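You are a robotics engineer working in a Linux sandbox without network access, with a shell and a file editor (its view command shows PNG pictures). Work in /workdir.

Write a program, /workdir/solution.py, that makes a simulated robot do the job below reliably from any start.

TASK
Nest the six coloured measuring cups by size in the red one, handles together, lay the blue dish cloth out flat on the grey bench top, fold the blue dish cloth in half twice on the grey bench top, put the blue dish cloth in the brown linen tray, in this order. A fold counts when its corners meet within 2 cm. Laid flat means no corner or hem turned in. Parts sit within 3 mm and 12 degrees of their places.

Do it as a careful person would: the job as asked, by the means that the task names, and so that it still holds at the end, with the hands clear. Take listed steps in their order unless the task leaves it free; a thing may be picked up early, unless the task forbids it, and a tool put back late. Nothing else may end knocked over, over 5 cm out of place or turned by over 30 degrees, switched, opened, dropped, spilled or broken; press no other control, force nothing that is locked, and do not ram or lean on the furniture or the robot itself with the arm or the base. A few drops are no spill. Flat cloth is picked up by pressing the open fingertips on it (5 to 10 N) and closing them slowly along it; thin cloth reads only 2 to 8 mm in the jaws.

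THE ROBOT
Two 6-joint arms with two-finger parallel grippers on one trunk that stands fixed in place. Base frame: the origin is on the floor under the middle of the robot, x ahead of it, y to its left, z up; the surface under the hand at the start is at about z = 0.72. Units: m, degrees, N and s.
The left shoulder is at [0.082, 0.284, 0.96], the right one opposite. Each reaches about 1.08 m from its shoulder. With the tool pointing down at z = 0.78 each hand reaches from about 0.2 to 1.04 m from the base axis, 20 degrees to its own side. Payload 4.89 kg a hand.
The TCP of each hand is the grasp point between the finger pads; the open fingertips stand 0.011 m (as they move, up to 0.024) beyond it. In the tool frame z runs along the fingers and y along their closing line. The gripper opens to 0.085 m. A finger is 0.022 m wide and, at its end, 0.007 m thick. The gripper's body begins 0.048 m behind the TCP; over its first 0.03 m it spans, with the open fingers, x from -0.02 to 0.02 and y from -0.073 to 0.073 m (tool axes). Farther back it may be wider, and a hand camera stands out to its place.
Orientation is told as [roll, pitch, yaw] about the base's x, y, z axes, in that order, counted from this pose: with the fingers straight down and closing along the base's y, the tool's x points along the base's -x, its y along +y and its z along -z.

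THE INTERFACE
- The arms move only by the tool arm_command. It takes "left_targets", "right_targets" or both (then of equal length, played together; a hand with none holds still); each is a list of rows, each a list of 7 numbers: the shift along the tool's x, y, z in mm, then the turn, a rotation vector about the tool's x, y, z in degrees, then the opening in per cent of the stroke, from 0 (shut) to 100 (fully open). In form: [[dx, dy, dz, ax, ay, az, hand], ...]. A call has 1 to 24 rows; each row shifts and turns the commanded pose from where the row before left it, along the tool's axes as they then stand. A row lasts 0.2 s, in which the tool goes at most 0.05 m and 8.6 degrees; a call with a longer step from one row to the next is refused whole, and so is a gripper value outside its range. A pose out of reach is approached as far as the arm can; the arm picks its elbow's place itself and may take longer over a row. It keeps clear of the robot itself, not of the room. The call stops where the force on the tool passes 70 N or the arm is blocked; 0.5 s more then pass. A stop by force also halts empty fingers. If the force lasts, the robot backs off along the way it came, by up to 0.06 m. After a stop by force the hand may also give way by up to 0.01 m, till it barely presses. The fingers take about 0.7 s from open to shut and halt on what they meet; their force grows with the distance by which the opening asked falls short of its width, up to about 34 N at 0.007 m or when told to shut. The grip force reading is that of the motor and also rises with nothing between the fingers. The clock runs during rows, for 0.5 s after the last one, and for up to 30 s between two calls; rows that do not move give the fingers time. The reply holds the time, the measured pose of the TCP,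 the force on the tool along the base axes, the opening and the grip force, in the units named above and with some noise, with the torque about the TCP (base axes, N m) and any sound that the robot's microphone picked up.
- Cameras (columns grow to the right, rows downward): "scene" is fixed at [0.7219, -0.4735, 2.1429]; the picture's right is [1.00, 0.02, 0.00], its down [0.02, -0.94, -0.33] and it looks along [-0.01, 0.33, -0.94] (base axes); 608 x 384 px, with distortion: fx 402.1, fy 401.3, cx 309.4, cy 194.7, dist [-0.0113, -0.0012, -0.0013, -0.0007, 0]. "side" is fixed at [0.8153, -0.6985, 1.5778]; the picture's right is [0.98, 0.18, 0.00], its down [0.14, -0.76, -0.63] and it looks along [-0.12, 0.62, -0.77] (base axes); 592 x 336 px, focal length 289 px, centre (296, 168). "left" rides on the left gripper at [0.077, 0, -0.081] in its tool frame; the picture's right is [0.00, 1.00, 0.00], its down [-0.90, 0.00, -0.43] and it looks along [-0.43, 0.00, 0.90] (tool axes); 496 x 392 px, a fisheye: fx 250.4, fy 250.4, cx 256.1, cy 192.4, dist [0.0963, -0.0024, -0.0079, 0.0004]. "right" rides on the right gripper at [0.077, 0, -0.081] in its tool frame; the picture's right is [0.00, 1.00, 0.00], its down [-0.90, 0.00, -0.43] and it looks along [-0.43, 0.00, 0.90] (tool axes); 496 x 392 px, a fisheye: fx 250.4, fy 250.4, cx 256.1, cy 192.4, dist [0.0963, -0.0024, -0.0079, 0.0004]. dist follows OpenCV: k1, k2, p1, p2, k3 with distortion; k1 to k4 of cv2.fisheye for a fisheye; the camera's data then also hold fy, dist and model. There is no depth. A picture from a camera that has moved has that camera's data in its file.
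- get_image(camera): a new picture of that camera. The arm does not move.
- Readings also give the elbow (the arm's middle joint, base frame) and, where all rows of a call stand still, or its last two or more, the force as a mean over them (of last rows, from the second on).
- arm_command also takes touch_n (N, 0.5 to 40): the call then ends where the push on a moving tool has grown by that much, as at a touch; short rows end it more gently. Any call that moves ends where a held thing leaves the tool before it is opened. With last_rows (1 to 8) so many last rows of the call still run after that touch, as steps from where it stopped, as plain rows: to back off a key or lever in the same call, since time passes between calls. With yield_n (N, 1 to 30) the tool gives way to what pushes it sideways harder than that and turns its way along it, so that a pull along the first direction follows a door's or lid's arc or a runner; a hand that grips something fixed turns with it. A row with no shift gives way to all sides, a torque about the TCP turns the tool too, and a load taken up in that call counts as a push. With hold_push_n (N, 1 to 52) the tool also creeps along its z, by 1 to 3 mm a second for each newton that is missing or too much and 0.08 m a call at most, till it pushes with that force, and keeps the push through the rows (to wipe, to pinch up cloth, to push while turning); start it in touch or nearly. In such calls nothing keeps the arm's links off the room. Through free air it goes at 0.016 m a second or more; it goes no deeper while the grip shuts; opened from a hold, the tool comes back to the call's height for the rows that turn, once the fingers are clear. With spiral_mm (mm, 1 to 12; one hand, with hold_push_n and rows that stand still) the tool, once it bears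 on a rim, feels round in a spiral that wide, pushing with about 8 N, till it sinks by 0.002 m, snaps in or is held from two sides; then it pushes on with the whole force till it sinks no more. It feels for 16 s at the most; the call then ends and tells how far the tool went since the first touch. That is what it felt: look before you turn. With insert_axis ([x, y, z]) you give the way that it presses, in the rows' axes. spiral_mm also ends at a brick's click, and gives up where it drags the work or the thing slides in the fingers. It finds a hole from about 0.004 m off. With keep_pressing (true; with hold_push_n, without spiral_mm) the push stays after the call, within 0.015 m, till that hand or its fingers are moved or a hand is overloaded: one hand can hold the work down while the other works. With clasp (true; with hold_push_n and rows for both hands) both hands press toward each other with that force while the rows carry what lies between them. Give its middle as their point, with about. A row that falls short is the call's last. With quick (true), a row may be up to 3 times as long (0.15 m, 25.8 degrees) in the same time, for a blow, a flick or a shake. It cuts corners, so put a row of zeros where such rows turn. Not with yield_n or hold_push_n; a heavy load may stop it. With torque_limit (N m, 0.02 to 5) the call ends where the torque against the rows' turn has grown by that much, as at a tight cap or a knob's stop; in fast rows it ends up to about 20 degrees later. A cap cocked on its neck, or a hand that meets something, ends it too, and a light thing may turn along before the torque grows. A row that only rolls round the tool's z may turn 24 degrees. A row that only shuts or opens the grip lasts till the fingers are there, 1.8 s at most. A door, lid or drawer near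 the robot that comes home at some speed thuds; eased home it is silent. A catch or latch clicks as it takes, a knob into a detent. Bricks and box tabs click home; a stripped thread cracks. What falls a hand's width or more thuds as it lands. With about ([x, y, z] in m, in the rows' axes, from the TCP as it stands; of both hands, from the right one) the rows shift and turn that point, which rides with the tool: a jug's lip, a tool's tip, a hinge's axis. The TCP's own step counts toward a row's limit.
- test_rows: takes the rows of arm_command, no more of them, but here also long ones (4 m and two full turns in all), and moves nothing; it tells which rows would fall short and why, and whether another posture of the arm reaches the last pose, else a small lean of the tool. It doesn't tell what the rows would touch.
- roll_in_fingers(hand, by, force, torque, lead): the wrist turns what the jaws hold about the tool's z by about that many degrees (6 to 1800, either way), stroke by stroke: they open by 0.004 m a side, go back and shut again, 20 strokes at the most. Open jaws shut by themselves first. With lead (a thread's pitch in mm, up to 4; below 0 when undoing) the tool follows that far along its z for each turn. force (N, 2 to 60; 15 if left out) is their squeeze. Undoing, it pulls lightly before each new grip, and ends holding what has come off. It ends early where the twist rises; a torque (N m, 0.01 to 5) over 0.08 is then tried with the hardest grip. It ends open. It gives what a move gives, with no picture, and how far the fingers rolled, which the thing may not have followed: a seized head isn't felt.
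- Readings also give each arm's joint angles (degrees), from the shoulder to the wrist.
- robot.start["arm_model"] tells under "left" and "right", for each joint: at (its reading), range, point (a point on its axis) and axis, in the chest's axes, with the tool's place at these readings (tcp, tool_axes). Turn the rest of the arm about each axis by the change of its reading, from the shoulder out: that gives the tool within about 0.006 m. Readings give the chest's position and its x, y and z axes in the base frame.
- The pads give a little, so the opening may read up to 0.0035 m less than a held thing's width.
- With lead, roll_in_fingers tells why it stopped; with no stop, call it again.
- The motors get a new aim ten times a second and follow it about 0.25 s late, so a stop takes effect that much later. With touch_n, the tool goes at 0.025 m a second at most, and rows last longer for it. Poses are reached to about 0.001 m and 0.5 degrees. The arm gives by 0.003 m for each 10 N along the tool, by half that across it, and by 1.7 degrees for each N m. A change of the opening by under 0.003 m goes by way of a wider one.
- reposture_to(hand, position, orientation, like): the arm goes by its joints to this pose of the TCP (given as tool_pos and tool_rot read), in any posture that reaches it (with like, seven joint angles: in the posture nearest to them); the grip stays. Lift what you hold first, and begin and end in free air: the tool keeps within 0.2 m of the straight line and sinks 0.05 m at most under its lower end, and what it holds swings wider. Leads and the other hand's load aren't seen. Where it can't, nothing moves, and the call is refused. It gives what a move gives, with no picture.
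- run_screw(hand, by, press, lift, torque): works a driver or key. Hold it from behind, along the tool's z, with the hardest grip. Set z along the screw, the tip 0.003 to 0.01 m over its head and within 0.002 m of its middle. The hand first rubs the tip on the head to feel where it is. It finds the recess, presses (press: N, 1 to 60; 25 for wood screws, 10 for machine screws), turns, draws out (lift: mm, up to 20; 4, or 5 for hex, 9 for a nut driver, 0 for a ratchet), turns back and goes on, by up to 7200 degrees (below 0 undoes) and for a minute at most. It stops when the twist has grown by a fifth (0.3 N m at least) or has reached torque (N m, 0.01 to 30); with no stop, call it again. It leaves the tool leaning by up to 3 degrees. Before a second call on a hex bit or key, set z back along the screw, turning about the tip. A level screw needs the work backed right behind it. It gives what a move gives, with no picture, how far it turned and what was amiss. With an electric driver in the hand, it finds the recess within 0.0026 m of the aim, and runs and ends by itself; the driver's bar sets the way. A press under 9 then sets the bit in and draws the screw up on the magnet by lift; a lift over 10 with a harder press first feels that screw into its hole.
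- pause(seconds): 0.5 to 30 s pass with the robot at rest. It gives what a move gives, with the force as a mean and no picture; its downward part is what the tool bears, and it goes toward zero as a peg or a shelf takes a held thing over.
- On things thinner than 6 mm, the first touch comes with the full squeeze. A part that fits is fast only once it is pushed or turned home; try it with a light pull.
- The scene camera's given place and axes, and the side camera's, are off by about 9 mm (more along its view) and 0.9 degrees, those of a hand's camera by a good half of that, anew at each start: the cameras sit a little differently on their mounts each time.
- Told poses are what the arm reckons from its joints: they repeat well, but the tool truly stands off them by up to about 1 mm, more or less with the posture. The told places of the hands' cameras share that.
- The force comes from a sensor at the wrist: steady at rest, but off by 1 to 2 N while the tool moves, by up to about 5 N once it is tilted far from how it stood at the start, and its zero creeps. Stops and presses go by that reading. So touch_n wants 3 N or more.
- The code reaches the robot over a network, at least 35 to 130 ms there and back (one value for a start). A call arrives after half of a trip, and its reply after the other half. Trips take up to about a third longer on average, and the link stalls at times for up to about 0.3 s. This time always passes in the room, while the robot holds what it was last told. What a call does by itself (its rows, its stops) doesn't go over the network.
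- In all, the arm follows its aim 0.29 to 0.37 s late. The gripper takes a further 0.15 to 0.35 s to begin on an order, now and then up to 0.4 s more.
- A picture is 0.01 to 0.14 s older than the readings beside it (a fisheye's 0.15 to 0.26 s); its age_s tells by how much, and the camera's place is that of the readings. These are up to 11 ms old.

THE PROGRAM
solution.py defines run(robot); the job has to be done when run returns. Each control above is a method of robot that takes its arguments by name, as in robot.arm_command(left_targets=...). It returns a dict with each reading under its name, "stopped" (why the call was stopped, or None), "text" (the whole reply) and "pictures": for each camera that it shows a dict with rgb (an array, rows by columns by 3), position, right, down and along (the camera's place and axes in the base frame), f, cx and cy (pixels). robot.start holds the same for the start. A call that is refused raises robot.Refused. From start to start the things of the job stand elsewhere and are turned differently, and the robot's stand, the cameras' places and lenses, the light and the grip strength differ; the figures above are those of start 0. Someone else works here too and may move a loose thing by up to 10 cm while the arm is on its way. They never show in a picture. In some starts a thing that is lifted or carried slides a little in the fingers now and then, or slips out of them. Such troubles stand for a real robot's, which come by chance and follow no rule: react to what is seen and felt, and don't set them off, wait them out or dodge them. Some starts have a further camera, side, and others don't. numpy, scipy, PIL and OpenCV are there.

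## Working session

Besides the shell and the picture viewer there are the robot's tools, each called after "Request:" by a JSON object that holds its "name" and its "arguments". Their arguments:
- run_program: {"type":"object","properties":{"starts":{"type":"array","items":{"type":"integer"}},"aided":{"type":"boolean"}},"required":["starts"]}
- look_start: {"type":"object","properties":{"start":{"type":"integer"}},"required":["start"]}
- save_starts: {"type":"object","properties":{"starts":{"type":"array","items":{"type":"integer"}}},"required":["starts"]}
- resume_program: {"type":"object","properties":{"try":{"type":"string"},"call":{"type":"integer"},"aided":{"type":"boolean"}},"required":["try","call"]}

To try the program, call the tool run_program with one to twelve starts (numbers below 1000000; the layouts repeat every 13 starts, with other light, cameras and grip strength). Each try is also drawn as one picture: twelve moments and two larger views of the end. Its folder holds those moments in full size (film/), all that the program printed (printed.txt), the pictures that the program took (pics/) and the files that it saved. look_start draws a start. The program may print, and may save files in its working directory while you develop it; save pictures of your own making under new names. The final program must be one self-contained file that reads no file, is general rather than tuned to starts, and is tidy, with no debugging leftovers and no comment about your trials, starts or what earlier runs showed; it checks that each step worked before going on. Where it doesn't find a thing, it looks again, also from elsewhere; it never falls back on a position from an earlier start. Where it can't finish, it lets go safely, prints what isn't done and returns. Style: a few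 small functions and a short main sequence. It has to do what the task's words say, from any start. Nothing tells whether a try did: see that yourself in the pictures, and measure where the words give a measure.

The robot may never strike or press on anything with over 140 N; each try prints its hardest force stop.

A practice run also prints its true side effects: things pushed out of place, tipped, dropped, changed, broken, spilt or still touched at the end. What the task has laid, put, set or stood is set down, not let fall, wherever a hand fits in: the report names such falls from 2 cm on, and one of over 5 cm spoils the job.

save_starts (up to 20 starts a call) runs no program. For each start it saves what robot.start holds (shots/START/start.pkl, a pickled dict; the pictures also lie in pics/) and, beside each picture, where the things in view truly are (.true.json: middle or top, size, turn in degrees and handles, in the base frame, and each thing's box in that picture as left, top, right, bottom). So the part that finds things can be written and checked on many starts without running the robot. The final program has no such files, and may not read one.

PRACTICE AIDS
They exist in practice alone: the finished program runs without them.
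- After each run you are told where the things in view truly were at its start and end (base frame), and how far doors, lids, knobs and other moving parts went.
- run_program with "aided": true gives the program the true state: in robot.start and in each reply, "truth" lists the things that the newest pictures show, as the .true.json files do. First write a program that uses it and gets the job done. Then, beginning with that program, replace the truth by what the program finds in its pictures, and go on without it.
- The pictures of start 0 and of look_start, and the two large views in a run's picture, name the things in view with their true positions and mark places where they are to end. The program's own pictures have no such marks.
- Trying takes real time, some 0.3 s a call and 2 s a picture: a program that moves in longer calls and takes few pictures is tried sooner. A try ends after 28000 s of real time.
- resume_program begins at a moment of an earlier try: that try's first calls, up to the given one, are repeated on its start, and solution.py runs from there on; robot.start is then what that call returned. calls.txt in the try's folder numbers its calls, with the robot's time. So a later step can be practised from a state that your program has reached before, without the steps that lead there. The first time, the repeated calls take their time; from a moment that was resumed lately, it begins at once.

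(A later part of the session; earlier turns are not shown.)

View /workdir/view/sc0.png

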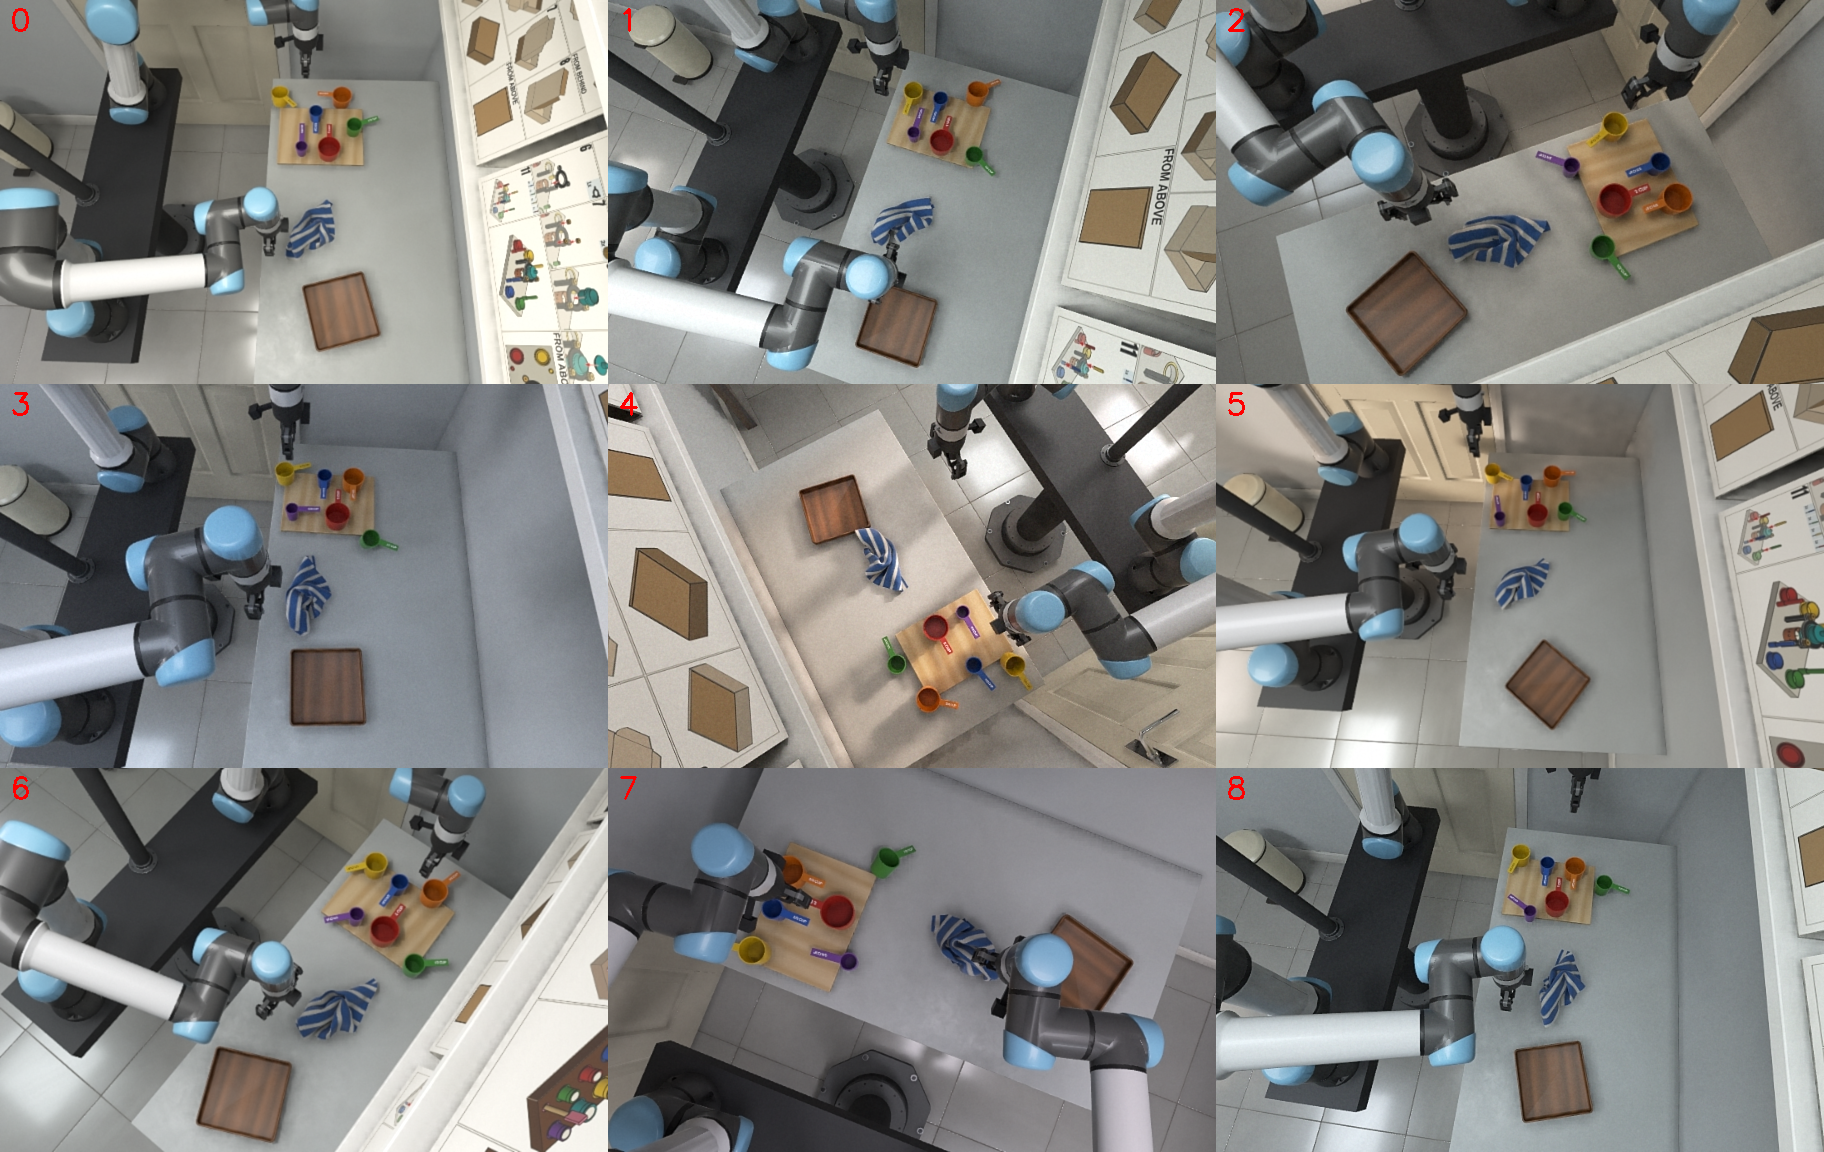

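View /workdir/view/sc1.png

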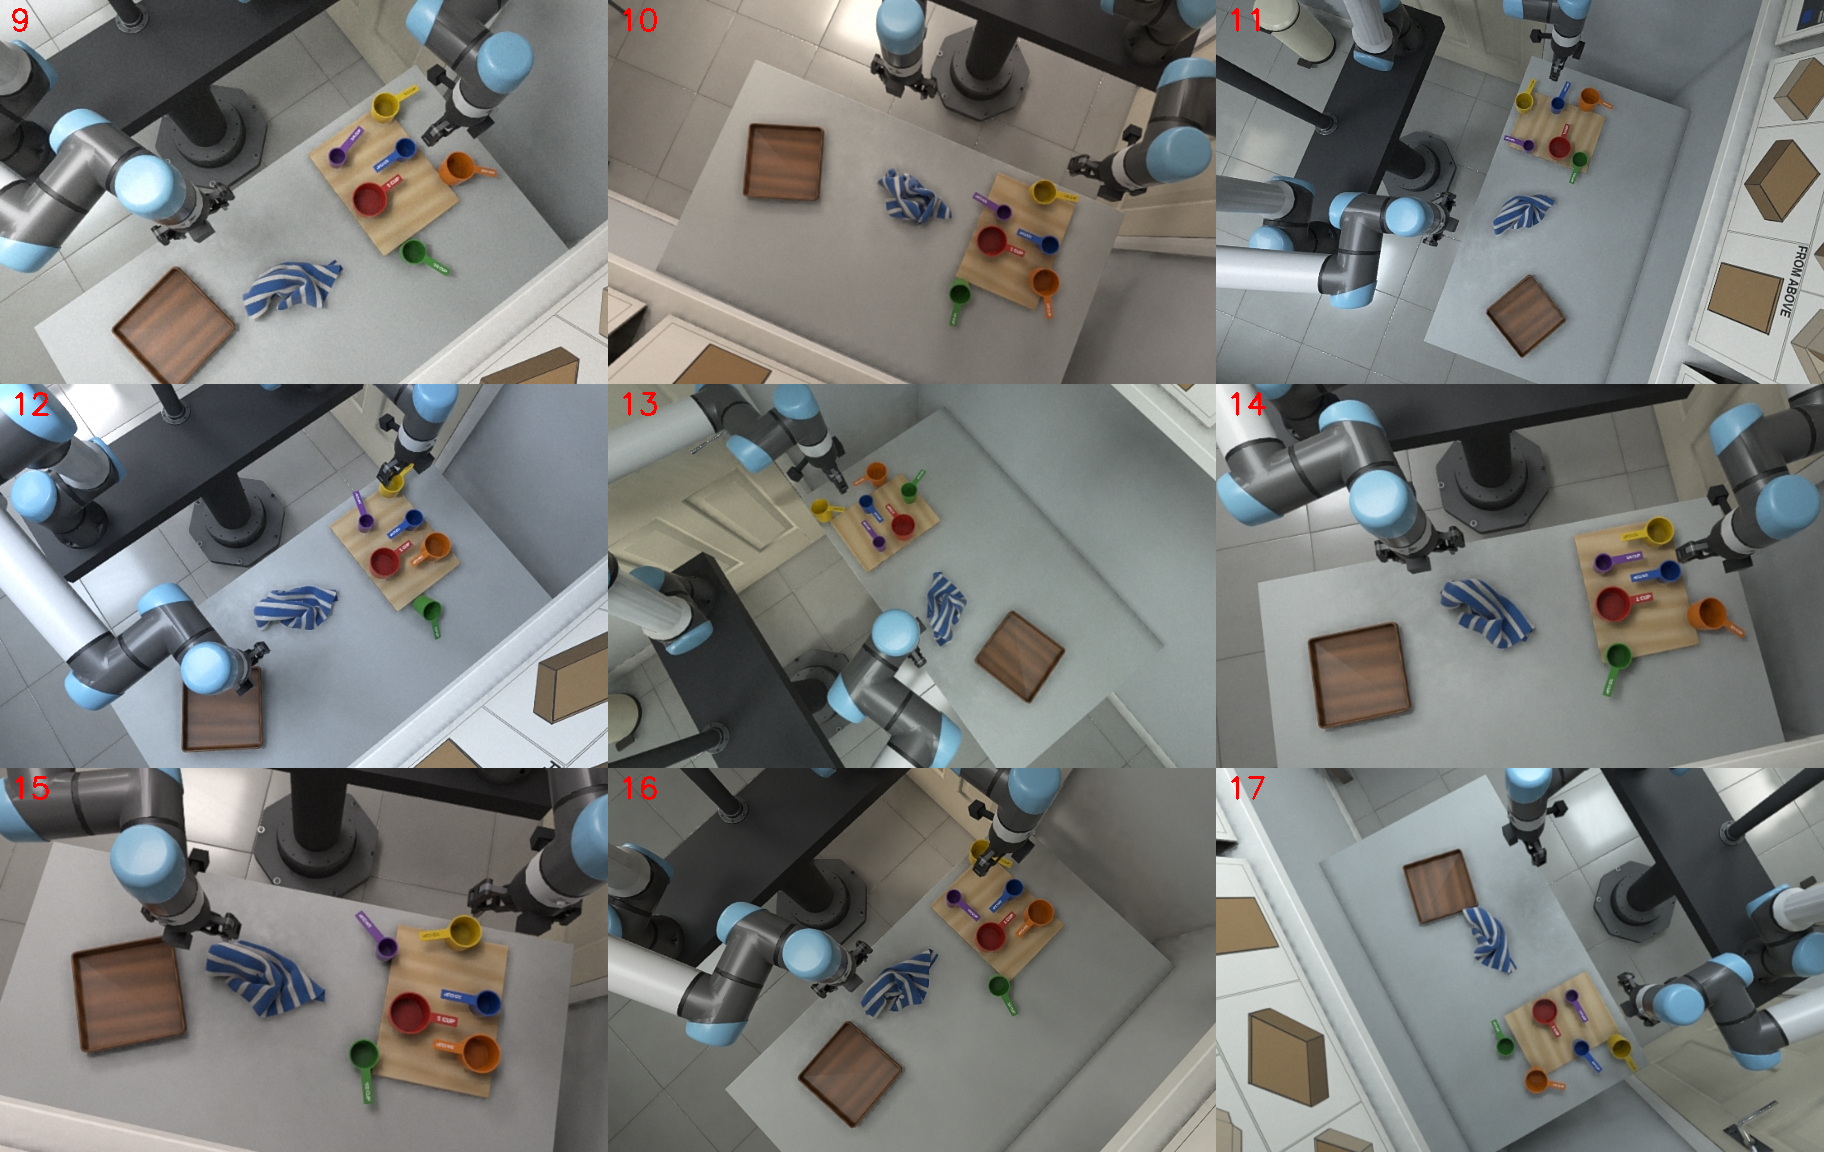

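```bash
cd /workdir; python3 -c "
import pickle,cv2,numpy as np
for cam in ('left','right'):
  ims=[]
  for i in range(13):
    s=pickle.load(open(f'shots/{i}/start.pkl','rb'))
    im=s['pictures'][cam]['rgb'][:,:,::-1].copy()
    cv2.putText(im,str(i),(10,30),0,1,(0,0,255),2)
    ims.append(im)
  cv2.imwrite(f'view/{cam}0.png',np.vstack([np.hstack(ims[j*4:j*4+4]) for j in range(3)]))
s=pickle.load(open(f'shots/0/start.pkl','rb'))
cv2.imwrite('view/l0.png',cv2.resize(s['pictures']['left']['rgb'][:,:,::-1],None,fx=3,fy=3,interpolation=cv2.INTER_CUBIC))
"
```

```text
(no output)
```

View /workdir/view/left0.png

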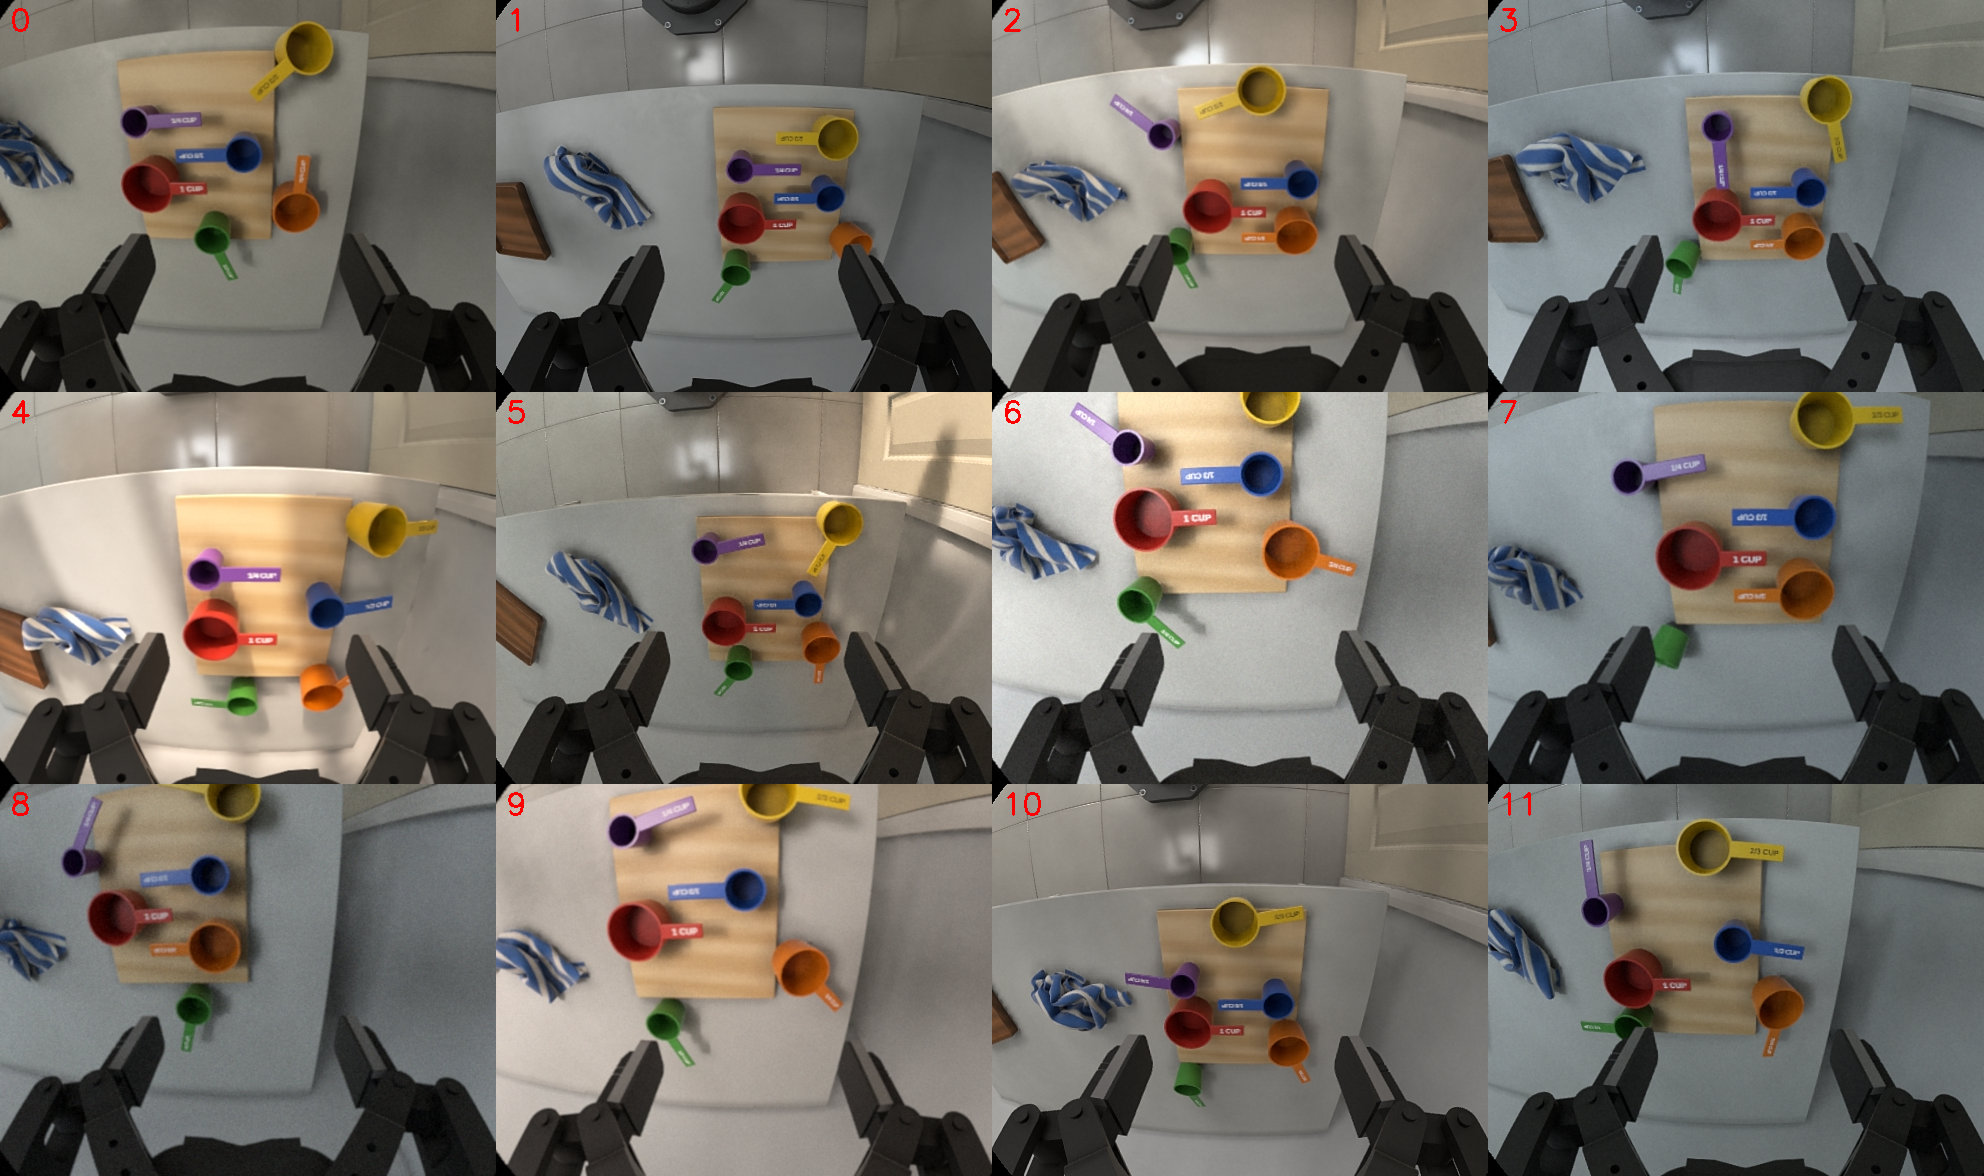

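View /workdir/view/right0.png

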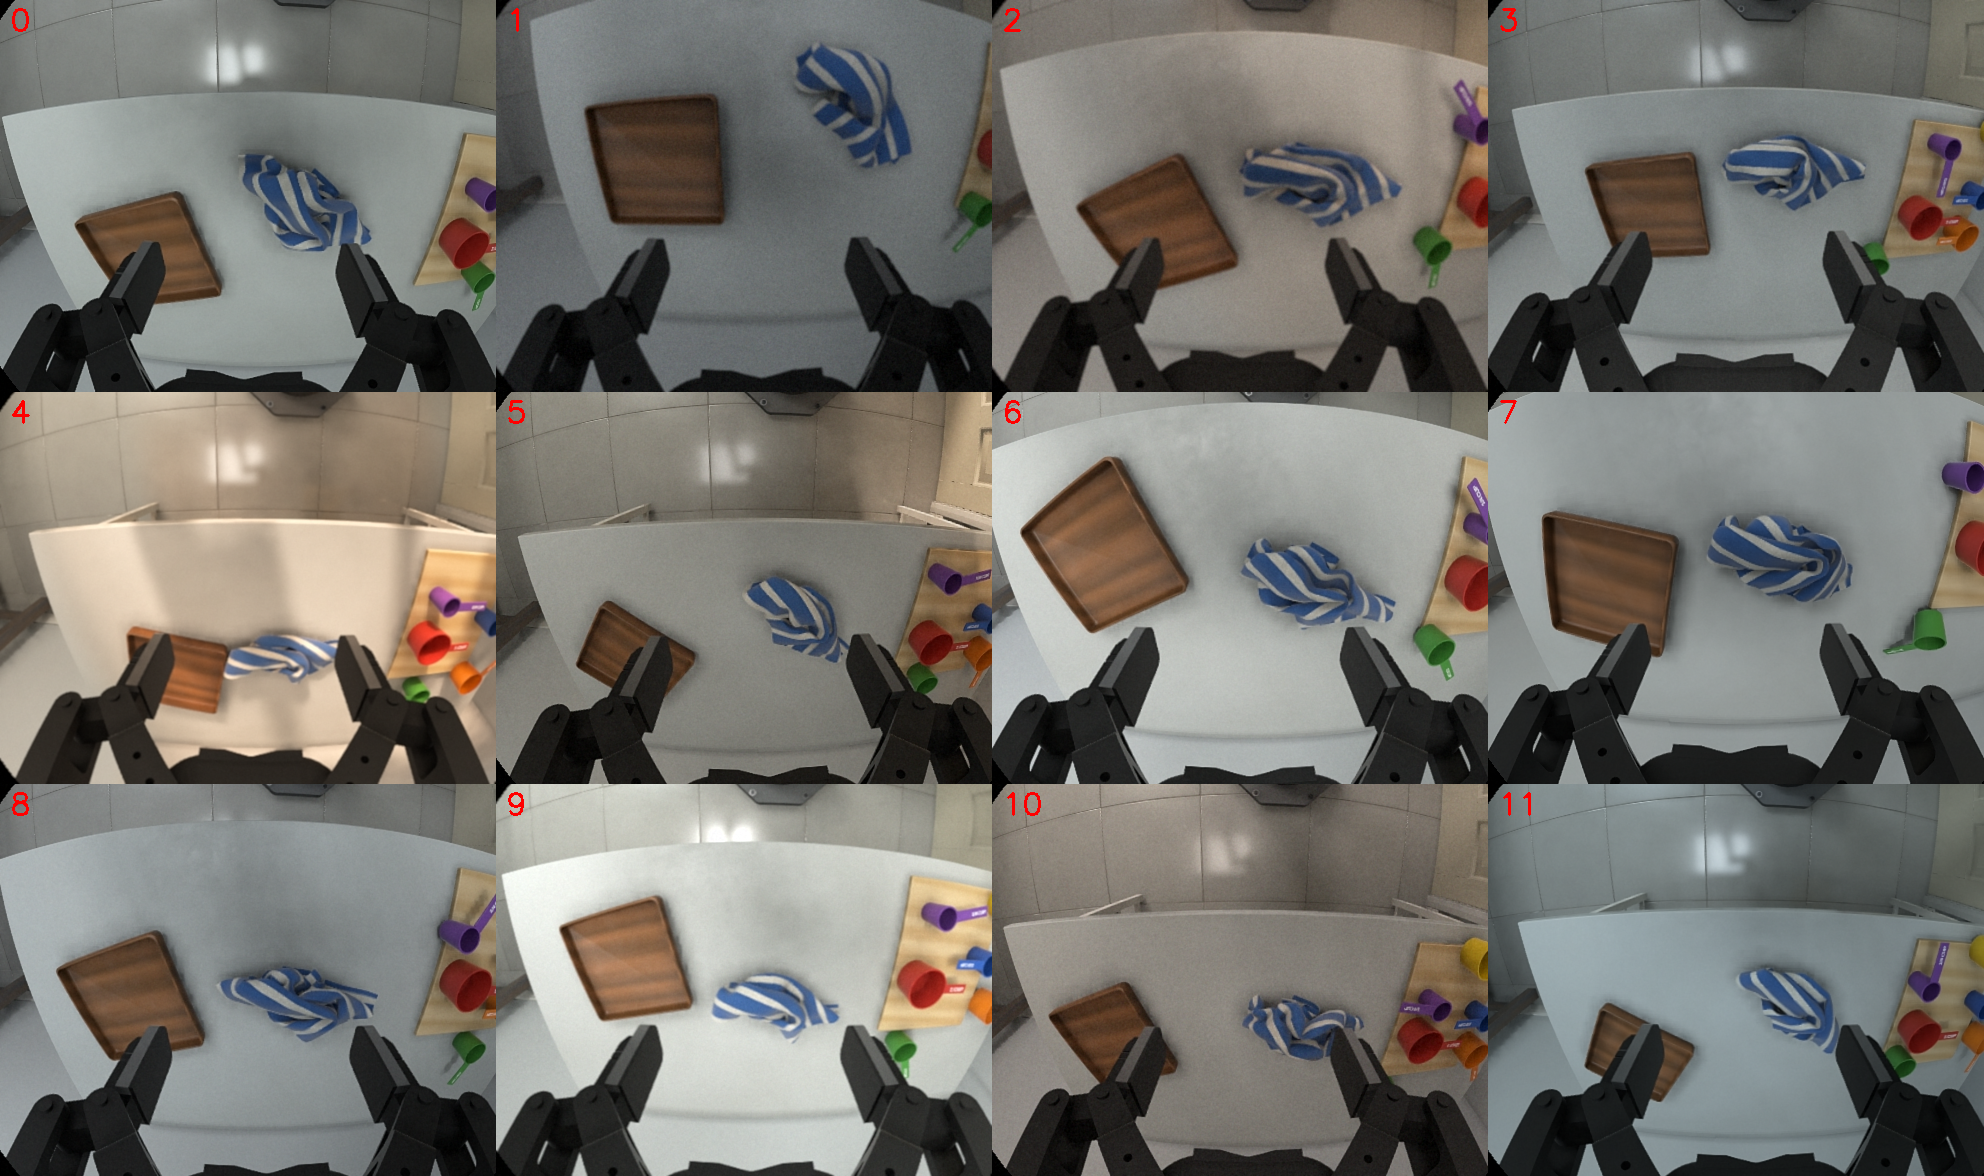

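```bash
cd /workdir; which gcc cc g++ clang; python3 -m pip list 2>/dev/null | head -40; mkdir -p src; cat > src/base.py <<'EOF'
import time

import cv2
import numpy as np
from scipy import ndimage, optimize
from scipy.spatial.transform import Rotation as Rot

HANDS = ("left", "right")
DOWN = np.diag([-1.0, 1.0, -1.0])      # tool axes with the fingers straight down
UP = np.array([0.0, 0.0, 1.0])
STROKE = 0.085


def unit(v):
    v = np.asarray(v, float)
    return v / max(np.linalg.norm(v), 1e-12)


def wrap(deg):
    return (deg + 180.0) % 360.0 - 180.0


def turn(axis, deg):
    return Rot.from_rotvec(unit(axis) * np.radians(deg)).as_matrix()


def down(yaw=0.0, pitch=0.0, roll=0.0):
    """Tool axes for an orientation told as the robot tells it."""
    return Rot.from_euler("xyz", [roll, pitch, yaw], degrees=True).as_matrix() @ DOWN


def tip_reach(gap):
    """How far the fingertips stand beyond the TCP at this opening."""
    sine = 0.651 - (STROKE - gap) / 0.1143
    return 0.011 + 0.05715 * (np.sqrt(1 - sine ** 2) - 0.759)


class Arms:
    """Moves of both hands to poses in the base frame."""

    def __init__(self, robot):
        self.robot = robot
        self.now = robot.start
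        self.gap = {h: min(self.now[h + "_finger_gap"], STROKE) for h in HANDS}

    def pos(self, hand):
        return np.array(self.now[hand + "_tool_pos"], float)

    def rot(self, hand):
        roll, pitch, yaw = self.now[hand + "_tool_rot"]
        return down(yaw, pitch, roll)

    def force(self, hand):
        return np.array(self.now[hand + "_force"], float)

    def width(self, hand):
        return self.now[hand + "_finger_gap"]

    def rows(self, paths, step, spin):
        """Rows that take each hand through its (position, axes, gap) waypoints, in step with the other."""
        state = {h: (self.pos(h), self.rot(h), self.gap[h]) for h in paths}
        rows = {h: [] for h in paths}
        for k in range(max(len(path) for path in paths.values())):
            legs, count = {}, 1
            for h, path in paths.items():
                p0, r0, g0 = state[h]
                p1, r1, g1 = path[k] if k < len(path) else (None, None, None)
                p1 = p0 if p1 is None else np.asarray(p1, float)
                r1 = r0 if r1 is None else r1
                g1 = g0 if g1 is None else g1
                vec = Rot.from_matrix(r0.T @ r1).as_rotvec()
                legs[h] = (p1 - p0, r0, vec, g1)
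                state[h] = (p1, r1, g1)
                count = max(count, int(np.ceil(max(np.linalg.norm(p1 - p0) / step,
                                                   np.degrees(np.linalg.norm(vec)) / spin))))
            for h, (shift, r0, vec, gap) in legs.items():
                for i in range(count):
                    axes = r0 @ Rot.from_rotvec(vec * i / count).as_matrix()
                    row = [*(axes.T @ shift * 1000 / count), *(np.degrees(vec) / count),
                           np.clip(gap / STROKE * 100, 0, 100)]
                    rows[h].append([round(float(v), 4) for v in row])
        return rows, {h: state[h][2] for h in paths}

    def move(self, paths, step=0.045, spin=8.4, **options):
        """Plays the waypoints; returns why the robot stopped, or None."""
        rows, gaps = self.rows(paths, step, spin)
        total = len(next(iter(rows.values())))
        for first in range(0, total, 24):
            self.now = self.robot.arm_command(
                **{h + "_targets": r[first:first + 24] for h, r in rows.items()}, **options)
            if self.now["stopped"]:
                break
        self.gap.update(gaps)
        return self.now["stopped"]

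    def go(self, hand, pos=None, rot=None, gap=None, **options):
        return self.move({hand: [(pos, rot, gap)]}, **options)

    def picture(self, camera):
        self.now = self.robot.get_image(camera=camera)
        return self.now["pictures"][camera]
EOF
cat > src/exp1.py <<'EOF'

import pickle
LOG = []
def snap(arms, cam, tag):
    t = time.time()
    p = arms.picture(cam)
    LOG.append((tag, cam, {k: v for k, v in arms.now.items()}))
    print('pic', tag, cam, 'real', round(time.time() - t, 2), 'sim', arms.now['time_s'])
    pickle.dump(LOG, open('log.pkl', 'wb'))
def cloth(arms):
    for th in arms.now.get('truth', []):
        if th['name'] == 'blue dish cloth':
            return th
def run(robot):
    arms = Arms(robot)
    print(robot.start.get('truth'))
    print([a for a in dir(robot) if not a.startswith('_')])
    c = cloth(arms)
    t = time.time()
    arms.move({'left': [([0.70, 0.32, 0.93], down(0, 15), None)], 'right': [([0.66, -0.1, 0.90], down(0, 15), None)]})
    print('real', time.time() - t, arms.now['text'], list(arms.now), list(arms.now['pictures']))
    snap(arms, 'left', 'a'); print(arms.now['text'])
    snap(arms, 'right', 'a')
    arms.move({'left': [([0.77, 0.245, 0.83], down(0), None)], 'right': [([0.62, 0.03, 0.80], down(0), None)]})
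    snap(arms, 'left', 'b')
    for gap in (0.085, 0.06, 0.04, 0.0):
        t = time.time()
        arms.go('right', [0.62, 0.03, 0.755], down(0), gap)
        arms.go('right', [0.62, 0.03, 0.72], down(0), gap, touch_n=4, step=0.004)
        print('touch', gap, arms.now['stopped'], arms.pos('right'), arms.force('right'), arms.width('right'), tip_reach(gap), arms.now['time_s'], 'real', time.time() - t)
    arms.move({'left': [([0.77, 0.30, 0.87], down(90), None)], 'right': [([0.62, 0.03, 0.82], down(0), 0.05)]})
    snap(arms, 'left', 'c')
    k = np.array(c['own_corners'][3]); m = np.array(c['centre'])
    d = unit((m - k) * [1, 1, 0])
    g = k + 0.025 * d
    yaw = wrap(np.degrees(np.arctan2(d[1], d[0])) - 90)
    if abs(yaw) > 90: yaw = wrap(yaw + 180)
    arms.move({'left': [([0.6, 0.42, 1.0], down(0), None)], 'right': [([g[0], g[1], 0.80], down(yaw), 0.05)]})
    snap(arms, 'right', 'd')
    arms.go('right', [g[0], g[1], 0.75])
    t = time.time()
    rows = [[0, 0, 0, 0, 0, 0, 59]] * 4 + [[0, 0, 0, 0, 0, 0, v] for v in np.linspace(55, 0, 10)]
    arms.now = robot.arm_command(right_targets=rows, hold_push_n=7); arms.gap['right'] = 0
    print('real', time.time() - t, arms.now['text'])
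    snap(arms, 'right', 'e')
    t = time.time()
    arms.go('right', [0.75, -0.05, 1.17], down(0), step=0.03)
    print('real', time.time() - t, arms.now['text'])
    snap(arms, 'scene', 'f'); print(cloth(arms))
    snap(arms, 'side', 'f')
    snap(arms, 'left', 'f')
    snap(arms, 'right', 'f')
    arms.move({'right': [([0.95, -0.05, 1.10], None, None), ([0.9, -0.05, 1.0], None, None), ([0.6, -0.05, 0.77], None, None)]}, step=0.03)
    arms.go('right', gap=0.06)
    arms.go('right', [0.70, -0.05, 0.98], down(0, 15), 0.085)
    snap(arms, 'right', 'g'); print(cloth(arms))
    snap(arms, 'scene', 'g')
EOF
cat src/base.py src/exp1.py > solution.py
```

```text
which: no gcc in (/usr/local/sbin:/usr/local/bin:/usr/sbin:/usr/bin:/sbin:/bin)
which: no cc in (/usr/local/sbin:/usr/local/bin:/usr/sbin:/usr/bin:/sbin:/bin)
which: no g++ in (/usr/local/sbin:/usr/local/bin:/usr/sbin:/usr/bin:/sbin:/bin)
which: no clang in (/usr/local/sbin:/usr/local/bin:/usr/sbin:/usr/bin:/sbin:/bin)
```

Request:
{"name": "run_program", "arguments": {"starts": [0], "aided": true}}

```text
start 0: the program crashed; ended at 2 s after 2 calls; force stops 0; side effects: none; picture: runs/002_start0/film.png
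truly, at the start (base frame, m): orange nesting cup middle [0.797, 0.457, 0.748], turned 177.0 degrees; yellow nesting cup middle [0.599, 0.431, 0.758], turned -48.0 degrees; green nesting cup middle [0.904, 0.325, 0.76], turned 19.0 degrees; blue nesting cup middle [0.723, 0.336, 0.76], turned -90.0 degrees; purple nesting cup middle [0.671, 0.255, 0.76], turned 90.0 degrees; blue dish cloth middle [0.705, -0.099, 0.743], its own corners [[0.649, -0.088, 0.721], [0.642, -0.199, 0.721], [0.696, -0.16, 0.721], [0.766, 0.028, 0.721]], 22% lying open; grey bench top top [0.889, -0.04, 0.72], turned -90.0 degrees; linen tray top [0.818, -0.374, 0.725], turned -75.0 degrees; drying board middle [0.744, 0.295, 0.726], turned -90.0 degrees; red nesting cup middle [0.775, 0.245, 0.76], turned 90.0 degrees; brown linen tray middle [0.818, -0.374, 0.735], turned -75.0 degrees
truly, at the end (base frame, m): orange nesting cup middle [0.797, 0.457, 0.748], turned 177.0 degrees; yellow nesting cup middle [0.599, 0.431, 0.758], turned -48.0 degrees; green nesting cup middle [0.904, 0.325, 0.76], turned 19.0 degrees; blue nesting cup middle [0.723, 0.336, 0.76], turned -90.0 degrees; purple nesting cup middle [0.671, 0.255, 0.76], turned 90.0 degrees; blue dish cloth middle [0.705, -0.099, 0.743], its own corners [[0.649, -0.088, 0.721], [0.642, -0.199, 0.721], [0.696, -0.16, 0.721], [0.766, 0.028, 0.721]], 22% lying open; grey bench top top [0.889, -0.04, 0.72], turned -90.0 degrees; linen tray top [0.818, -0.374, 0.725], turned -75.0 degrees; drying board middle [0.744, 0.295, 0.726], turned -90.0 degrees; red nesting cup middle [0.775, 0.245, 0.76], turned 90.0 degrees; brown linen tray middle [0.818, -0.374, 0.735], turned -75.0 degrees
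0.72], 'size': [1.21, 0.69], 'yaw': -90.0}, {'name': 'linen tray', 'top': [0.818, -0.374, 0.725], 'size': [0.21, 0.21], 'yaw': -75.0}, {'name': 'drying board', 'centre': [0.744, 0.295, 0.726], 'size': [0.25, 0.335, 0.012], 'yaw': -90.0, 'tilt': 0, 'foot_top_z': [0.72, 0.732]}, {'name': 'red nesting cup', 'centre': [0.775, 0.245, 0.76], 'size': [0.141, 0.086, 0.056], 'yaw': 90.0, 'tilt': 0, 'foot_top_z': [0.732, 0.788]}, {'name': 'brown linen tray', 'centre': [0.818, -0.374, 0.735], 'size': [0.22, 0.22, 0.03], 'yaw': -75.0, 'tilt': 0, 'foot_top_z': [0.72, 0.75]}]
['Refused', 'start']
real 1.073807716369629 time_s: 1.4
left_tool_pos: [0.6993, 0.3196, 0.9304]
left_tool_rot: [0.0, 15.0, 0.0]
left_force: [0.6, -0.6, 1.1]
left_torque: [0.07, 0.06, -0.02]
left_finger_gap: 0.0852
left_grip_force: 0.0
left_joint angles: [-2.8, 32.7, 0.0, 76.3, 94.0, 90.7, -2.7]
left_elbow: [0.29, 0.4241, 1.3179]
right_tool_pos: [0.6597, -0.099, 0.8999]
right_tool_rot: [-0.3, 15.1, 0.0]
right_force: [0.5, 0.3, 0.4]
right_torque: [0.0, 0.06, 0.05]
right_finger_gap: 0.0852
right_grip_force: 0.1
right_joint angles: [15.4, 37.9, 0.0, 72.6, 95.8, 86.3, 14.9]
right_elbow: [0.3098, -0.3439, 1.2951]
left joints allow a turn about the tool's z of: [170.0, -170.0]
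right joints allow a turn about the tool's z of: [160.0, -190.0]
chest position: [-0.0004, -0.0002, 0.96]
chest axes: [[1.0, 0.0, 0.0004], [0.0, 1.0, 0.0], [-0.0004, 0.0, 1.0]] ['stopped', 'text', 'time_s', 'left_tool_pos', 'left_tool_rot', 'left_force', 'left_torque', 'left_finger_gap', 'left_grip_force', 'left_joint angles', 'left_elbow', 'right_tool_pos', 'right_tool_rot', 'right_force', 'right_torque', 'right_finger_gap', 'right_grip_force', 'right_joint angles', 'right_elbow', "left joints allow a turn about the tool's z of", "right joints allow a turn about the tool's z of", 'chest position', 'chest axes', 'truth', 'pictures'] []
Traceback (most recent call last):
  File "solution.py", line 123, in run
    snap(arms, 'left', 'a'); print(arms.now['text'])
    ~~~~^^^^^^^^^^^^^^^^^^^
  File "solution.py", line 109, in snap
    print('pic', tag, cam, 'real', round(time.time() - t, 2), 'sim', arms.now['time_s'])
                                                                     ~~~~~~~~^^^^^^^^^^
KeyError: 'time_s'
```

```bash
cd /workdir; python3 - <<'EOF'
s=open('src/base.py').read()
s=s.replace('''        self.now = self.robot.get_image(camera=camera)
        return self.now["pictures"][camera]''','''        self.shot = self.robot.get_image(camera=camera)
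        return self.shot["pictures"][camera]''')
open('src/base.py','w').write(s)
s=open('src/exp1.py').read()
s=s.replace("{k: v for k, v in arms.now.items()}","{**arms.now, **arms.shot}").replace("for th in arms.now.get('truth', []):","for th in getattr(arms,'shot',arms.now).get('truth', []):").replace("    print(robot.start.get('truth'))\n","").replace("print('real', time.time() - t, arms.now['text'], list(arms.now), list(arms.now['pictures']))","pass").replace("print(arms.now['text'])","print(arms.shot['text'], list(arms.shot))")
open('src/exp1.py','w').write(s)
EOF
cat src/base.py src/exp1.py > solution.py
```

```text
(no output)
```

Request:
{"name": "run_program", "arguments": {"starts": [0], "aided": true}}

```text
start 0: the program ran to its end; ended at 37 s after 31 calls; force stops 0; side effects: none; picture: runs/003_start0/film.png
truly, at the start (base frame, m): orange nesting cup middle [0.797, 0.457, 0.748], turned 177.0 degrees; yellow nesting cup middle [0.599, 0.431, 0.758], turned -48.0 degrees; green nesting cup middle [0.904, 0.325, 0.76], turned 19.0 degrees; blue nesting cup middle [0.723, 0.336, 0.76], turned -90.0 degrees; purple nesting cup middle [0.671, 0.255, 0.76], turned 90.0 degrees; blue dish cloth middle [0.705, -0.099, 0.743], its own corners [[0.649, -0.088, 0.721], [0.642, -0.199, 0.721], [0.696, -0.16, 0.721], [0.766, 0.028, 0.721]], 22% lying open; grey bench top top [0.889, -0.04, 0.72], turned -90.0 degrees; linen tray top [0.818, -0.374, 0.725], turned -75.0 degrees; drying board middle [0.744, 0.295, 0.726], turned -90.0 degrees; red nesting cup middle [0.775, 0.245, 0.76], turned 90.0 degrees; brown linen tray middle [0.818, -0.374, 0.735], turned -75.0 degrees
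truly, at the end (base frame, m): orange nesting cup middle [0.797, 0.457, 0.748], turned 177.0 degrees; yellow nesting cup middle [0.599, 0.431, 0.758], turned -48.0 degrees; green nesting cup middle [0.904, 0.325, 0.76], turned 19.0 degrees; blue nesting cup middle [0.723, 0.336, 0.76], turned -90.0 degrees; purple nesting cup middle [0.671, 0.255, 0.76], turned 90.0 degrees; blue dish cloth middle [0.763, -0.044, 0.743], its own corners [[0.713, -0.025, 0.721], [0.788, -0.045, 0.726], [0.786, 0.002, 0.721], [0.823, -0.003, 0.721]], 21% lying open; grey bench top top [0.889, -0.04, 0.72], turned -90.0 degrees; linen tray top [0.818, -0.374, 0.725], turned -75.0 degrees; drying board middle [0.744, 0.295, 0.726], turned -90.0 degrees; red nesting cup middle [0.775, 0.245, 0.76], turned 90.0 degrees; door lever middle [0.439, 0.772, 1.021], turned to -0.0 degrees (shut 0.0, open 40.0); brown linen tray middle [0.818, -0.374, 0.735], turned -75.0 degrees
truly, parts that move: door lever turns from 0 (shut) to 40 (open) degrees: -0 at the start, -0 to -0 on the way, -0 at the end
ht real 1.01 sim 21.4
real 13.204948902130127 time_s: 27.7
left_tool_pos: [0.6014, 0.4209, 1.0]
left_tool_rot: [0.2, 0.4, -0.3]
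left_force: [0.1, -0.3, 0.8]
left_mean force: [0.11, -0.31, 0.49]
left_torque: [0.04, 0.04, 0.0]
left_finger_gap: 0.0852
left_grip_force: 0.1
left_joint angles: [-14.3, 8.1, 0.0, 102.5, 110.3, 90.3, -14.6]
left_elbow: [0.12, 0.428, 1.3811]
right_tool_pos: [0.7558, 0.0056, 0.7472]
right_tool_rot: [0.0, -0.1, -25.9]
right_force: [0.2, -1.3, 6.1]
right_mean force: [-0.4, -1.57, 6.69]
right_torque: [0.01, 0.01, -0.01]
right_finger_gap: 0.0024
right_grip_force: 33.8
right_joint angles: [22.0, 58.6, 0.0, 60.8, 119.5, 90.1, 47.9]
right_elbow: [0.394, -0.2769, 1.181]
right joints allow a turn about the tool's z of: [120.0, -220.0]
chest position: [-0.0002, -0.0002, 0.96]
chest axes: [[1.0, 0.0, 0.0002], [0.0, 1.0, 0.0], [-0.0002, 0.0, 1.0]]
pic e right real 1.53 sim 27.7
real 10.51610255241394 time_s: 31.6
left_tool_pos: [0.6017, 0.4209, 0.9998]
left_tool_rot: [0.2, 0.4, -0.3]
left_force: [0.3, -0.4, 0.8]
left_torque: [0.06, 0.04, 0.0]
left_finger_gap: 0.0852
left_grip_force: 0.1
left_joint angles: [-14.3, 8.1, 0.0, 102.5, 110.3, 90.3, -14.6]
left_elbow: [0.12, 0.428, 1.3811]
right_tool_pos: [0.7499, -0.0503, 1.1661]
right_tool_rot: [-0.1, 0.3, 0.2]
right_force: [-0.2, -0.2, -1.4]
right_torque: [0.05, -0.01, -0.03]
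right_finger_gap: 0.0024
right_grip_force: 34.1
right_joint angles: [18.4, 48.2, 0.0, 16.8, 64.7, 90.0, 18.1]
right_elbow: [0.359, -0.3142, 1.2429]
right joints allow a turn about the tool's z of: [150.0, -190.0]
chest position: [0.0001, -0.0002, 0.96]
chest axes: [[1.0, -0.0001, -0.0001], [0.0001, 1.0, 0.0], [0.0001, 0.0, 1.0]]
pic f scene real 0.77 sim 31.6
{'name': 'blue dish cloth', 'centre': [0.758, -0.051, 0.981], 'corners': [[0.689, -0.108, 0.864], [0.859, -0.09, 0.924], [0.846, -0.032, 0.95], [0.7, -0.028, 0.83]], 'top_z': 1.177, 'own_corners': [[0.717, -0.014, 0.844], [0.775, -0.043, 0.778], [0.776, 0.006, 0.969], [0.795, -0.012, 1.154]], 'lies_open': 0.11}
pic f side real 0.62 sim 31.6
pic f left real 0.97 sim 31.6
pic f right real 0.99 sim 31.6
pic g right real 0.87 sim 36.6
{'name': 'blue dish cloth', 'centre': [0.763, -0.044, 0.743], 'corners': [[0.674, -0.115, 0.737], [0.848, -0.087, 0.721], [0.819, 0.047, 0.721], [0.686, -0.017, 0.737]], 'top_z': 0.785, 'own_corners': [[0.713, -0.025, 0.721], [0.788, -0.045, 0.726], [0.786, 0.002, 0.721], [0.823, -0.003, 0.721]], 'lies_open': 0.21}
pic g scene real 0.63 sim 36.6
```

```bash
cd /workdir; ls runs runs/*; cat runs/003*/printed.txt; cat runs/003*/calls.txt | cut -c1-150
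```

```text
runs:
002_start0
003_start0

runs/002_start0:
calls.txt
film
film.png
pics
printed.txt
solution.py

runs/003_start0:
calls.txt
film
film.png
log.pkl
pics
printed.txt
solution.py
['Refused', 'start']
pic a left real 0.96 sim 1.4
taken ['stopped', 'text', 'taken', 'truth', 'pictures']
pic a right real 0.84 sim 1.4
pic b left real 1.35 sim 3.2
touch 0.085 stopped in row 8 (right hand): the force on the tool changed by as much as was asked; the commanded pose now lies on the row's line, as far along as the tool got [0.6199 0.0302 0.731 ] [ 0.4 -0.5  0.3] 0.0852 0.011004442262650495 6.5 real 1.8504550457000732
touch 0.06 stopped in row 6 (right hand): the force on the tool changed by as much as was asked; the commanded pose now lies on the row's line, as far along as the tool got [0.6202 0.03   0.7389] [ 0.1 -0.7  0.3] 0.0603 0.01915763135353164 9.7 real 2.116039752960205
touch 0.04 stopped in row 5 (right hand): the force on the tool changed by as much as was asked; the commanded pose now lies on the row's line, as far along as the tool got [0.6201 0.0303 0.7426] [ 0.  -0.4  0.5] 0.0405 0.022849011409103434 12.7 real 1.5843207836151123
touch 0.0 stopped in row 5 (right hand): the force on the tool changed by as much as was asked; the commanded pose now lies on the row's line, as far along as the tool got [0.6198 0.03   0.7438] [ 0.2 -1.2  0.3] 0.0 0.02452729544106167 15.7 real 2.18314528465271
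pic c left real 1.08 sim 18.5
pic d right real 1.01 sim 21.4
real 13.204948902130127 time_s: 27.7
left_tool_pos: [0.6014, 0.4209, 1.0]
left_tool_rot: [0.2, 0.4, -0.3]
left_force: [0.1, -0.3, 0.8]
left_mean force: [0.11, -0.31, 0.49]
left_torque: [0.04, 0.04, 0.0]
left_finger_gap: 0.0852
left_grip_force: 0.1
left_joint angles: [-14.3, 8.1, 0.0, 102.5, 110.3, 90.3, -14.6]
left_elbow: [0.12, 0.428, 1.3811]
right_tool_pos: [0.7558, 0.0056, 0.7472]
right_tool_rot: [0.0, -0.1, -25.9]
right_force: [0.2, -1.3, 6.1]
right_mean force: [-0.4, -1.57, 6.69]
right_torque: [0.01, 0.01, -0.01]
right_finger_gap: 0.0024
right_grip_force: 33.8
right_joint angles: [22.0, 58.6, 0.0, 60.8, 119.5, 90.1, 47.9]
right_elbow: [0.394, -0.2769, 1.181]
right joints allow a turn about the tool's z of: [120.0, -220.0]
chest position: [-0.0002, -0.0002, 0.96]
chest axes: [[1.0, 0.0, 0.0002], [0.0, 1.0, 0.0], [-0.0002, 0.0, 1.0]]
pic e right real 1.53 sim 27.7
real 10.51610255241394 time_s: 31.6
left_tool_pos: [0.6017, 0.4209, 0.9998]
left_tool_rot: [0.2, 0.4, -0.3]
left_force: [0.3, -0.4, 0.8]
left_torque: [0.06, 0.04, 0.0]
left_finger_gap: 0.0852
left_grip_force: 0.1
left_joint angles: [-14.3, 8.1, 0.0, 102.5, 110.3, 90.3, -14.6]
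left_elbow: [0.12, 0.428, 1.3811]
right_tool_pos: [0.7499, -0.0503, 1.1661]
right_tool_rot: [-0.1, 0.3, 0.2]
right_force: [-0.2, -0.2, -1.4]
right_torque: [0.05, -0.01, -0.03]
right_finger_gap: 0.0024
right_grip_force: 34.1
right_joint angles: [18.4, 48.2, 0.0, 16.8, 64.7, 90.0, 18.1]
right_elbow: [0.359, -0.3142, 1.2429]
right joints allow a turn about the tool's z of: [150.0, -190.0]
chest position: [0.0001, -0.0002, 0.96]
chest axes: [[1.0, -0.0001, -0.0001], [0.0001, 1.0, 0.0], [0.0001, 0.0, 1.0]]
pic f scene real 0.77 sim 31.6
{'name': 'blue dish cloth', 'centre': [0.758, -0.051, 0.981], 'corners': [[0.689, -0.108, 0.864], [0.859, -0.09, 0.924], [0.846, -0.032, 0.95], [0.7, -0.028, 0.83]], 'top_z': 1.177, 'own_corners': [[0.717, -0.014, 0.844], [0.775, -0.043, 0.778], [0.776, 0.006, 0.969], [0.795, -0.012, 1.154]], 'lies_open': 0.11}
pic f side real 0.62 sim 31.6
pic f left real 0.97 sim 31.6
pic f right real 0.99 sim 31.6
pic g right real 0.87 sim 36.6
{'name': 'blue dish cloth', 'centre': [0.763, -0.044, 0.743], 'corners': [[0.674, -0.115, 0.737], [0.848, -0.087, 0.721], [0.819, 0.047, 0.721], [0.686, -0.017, 0.737]], 'top_z': 0.785, 'own_corners': [[0.713, -0.025, 0.721], [0.788, -0.045, 0.726], [0.786, 0.002, 0.721], [0.823, -0.003, 0.721]], 'lies_open': 0.21}
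pic g scene real 0.63 sim 36.6
1 1.4 s arm_command
2 1.5 s get_image
3 1.5 s get_image
4 3.2 s arm_command
5 3.2 s get_image
6 4.3 s arm_command
7 6.5 s arm_command
8 7.9 s arm_command
9 9.7 s arm_command
10 11.1 s arm_command
11 12.7 s arm_command
12 14.1 s arm_command
13 15.7 s arm_command
14 18.5 s arm_command
15 18.6 s get_image
16 21.4 s arm_command
17 21.5 s get_image
18 22.5 s arm_command
19 27.7 s arm_command
20 27.9 s get_image
21 31.6 s arm_command
22 31.7 s get_image
23 31.7 s get_image
24 31.8 s get_image
25 31.9 s get_image
26 32.9 s arm_command
27 33.8 s arm_command
28 35.2 s arm_command
29 36.6 s arm_command
30 36.7 s get_image
31 36.8 s get_image
```

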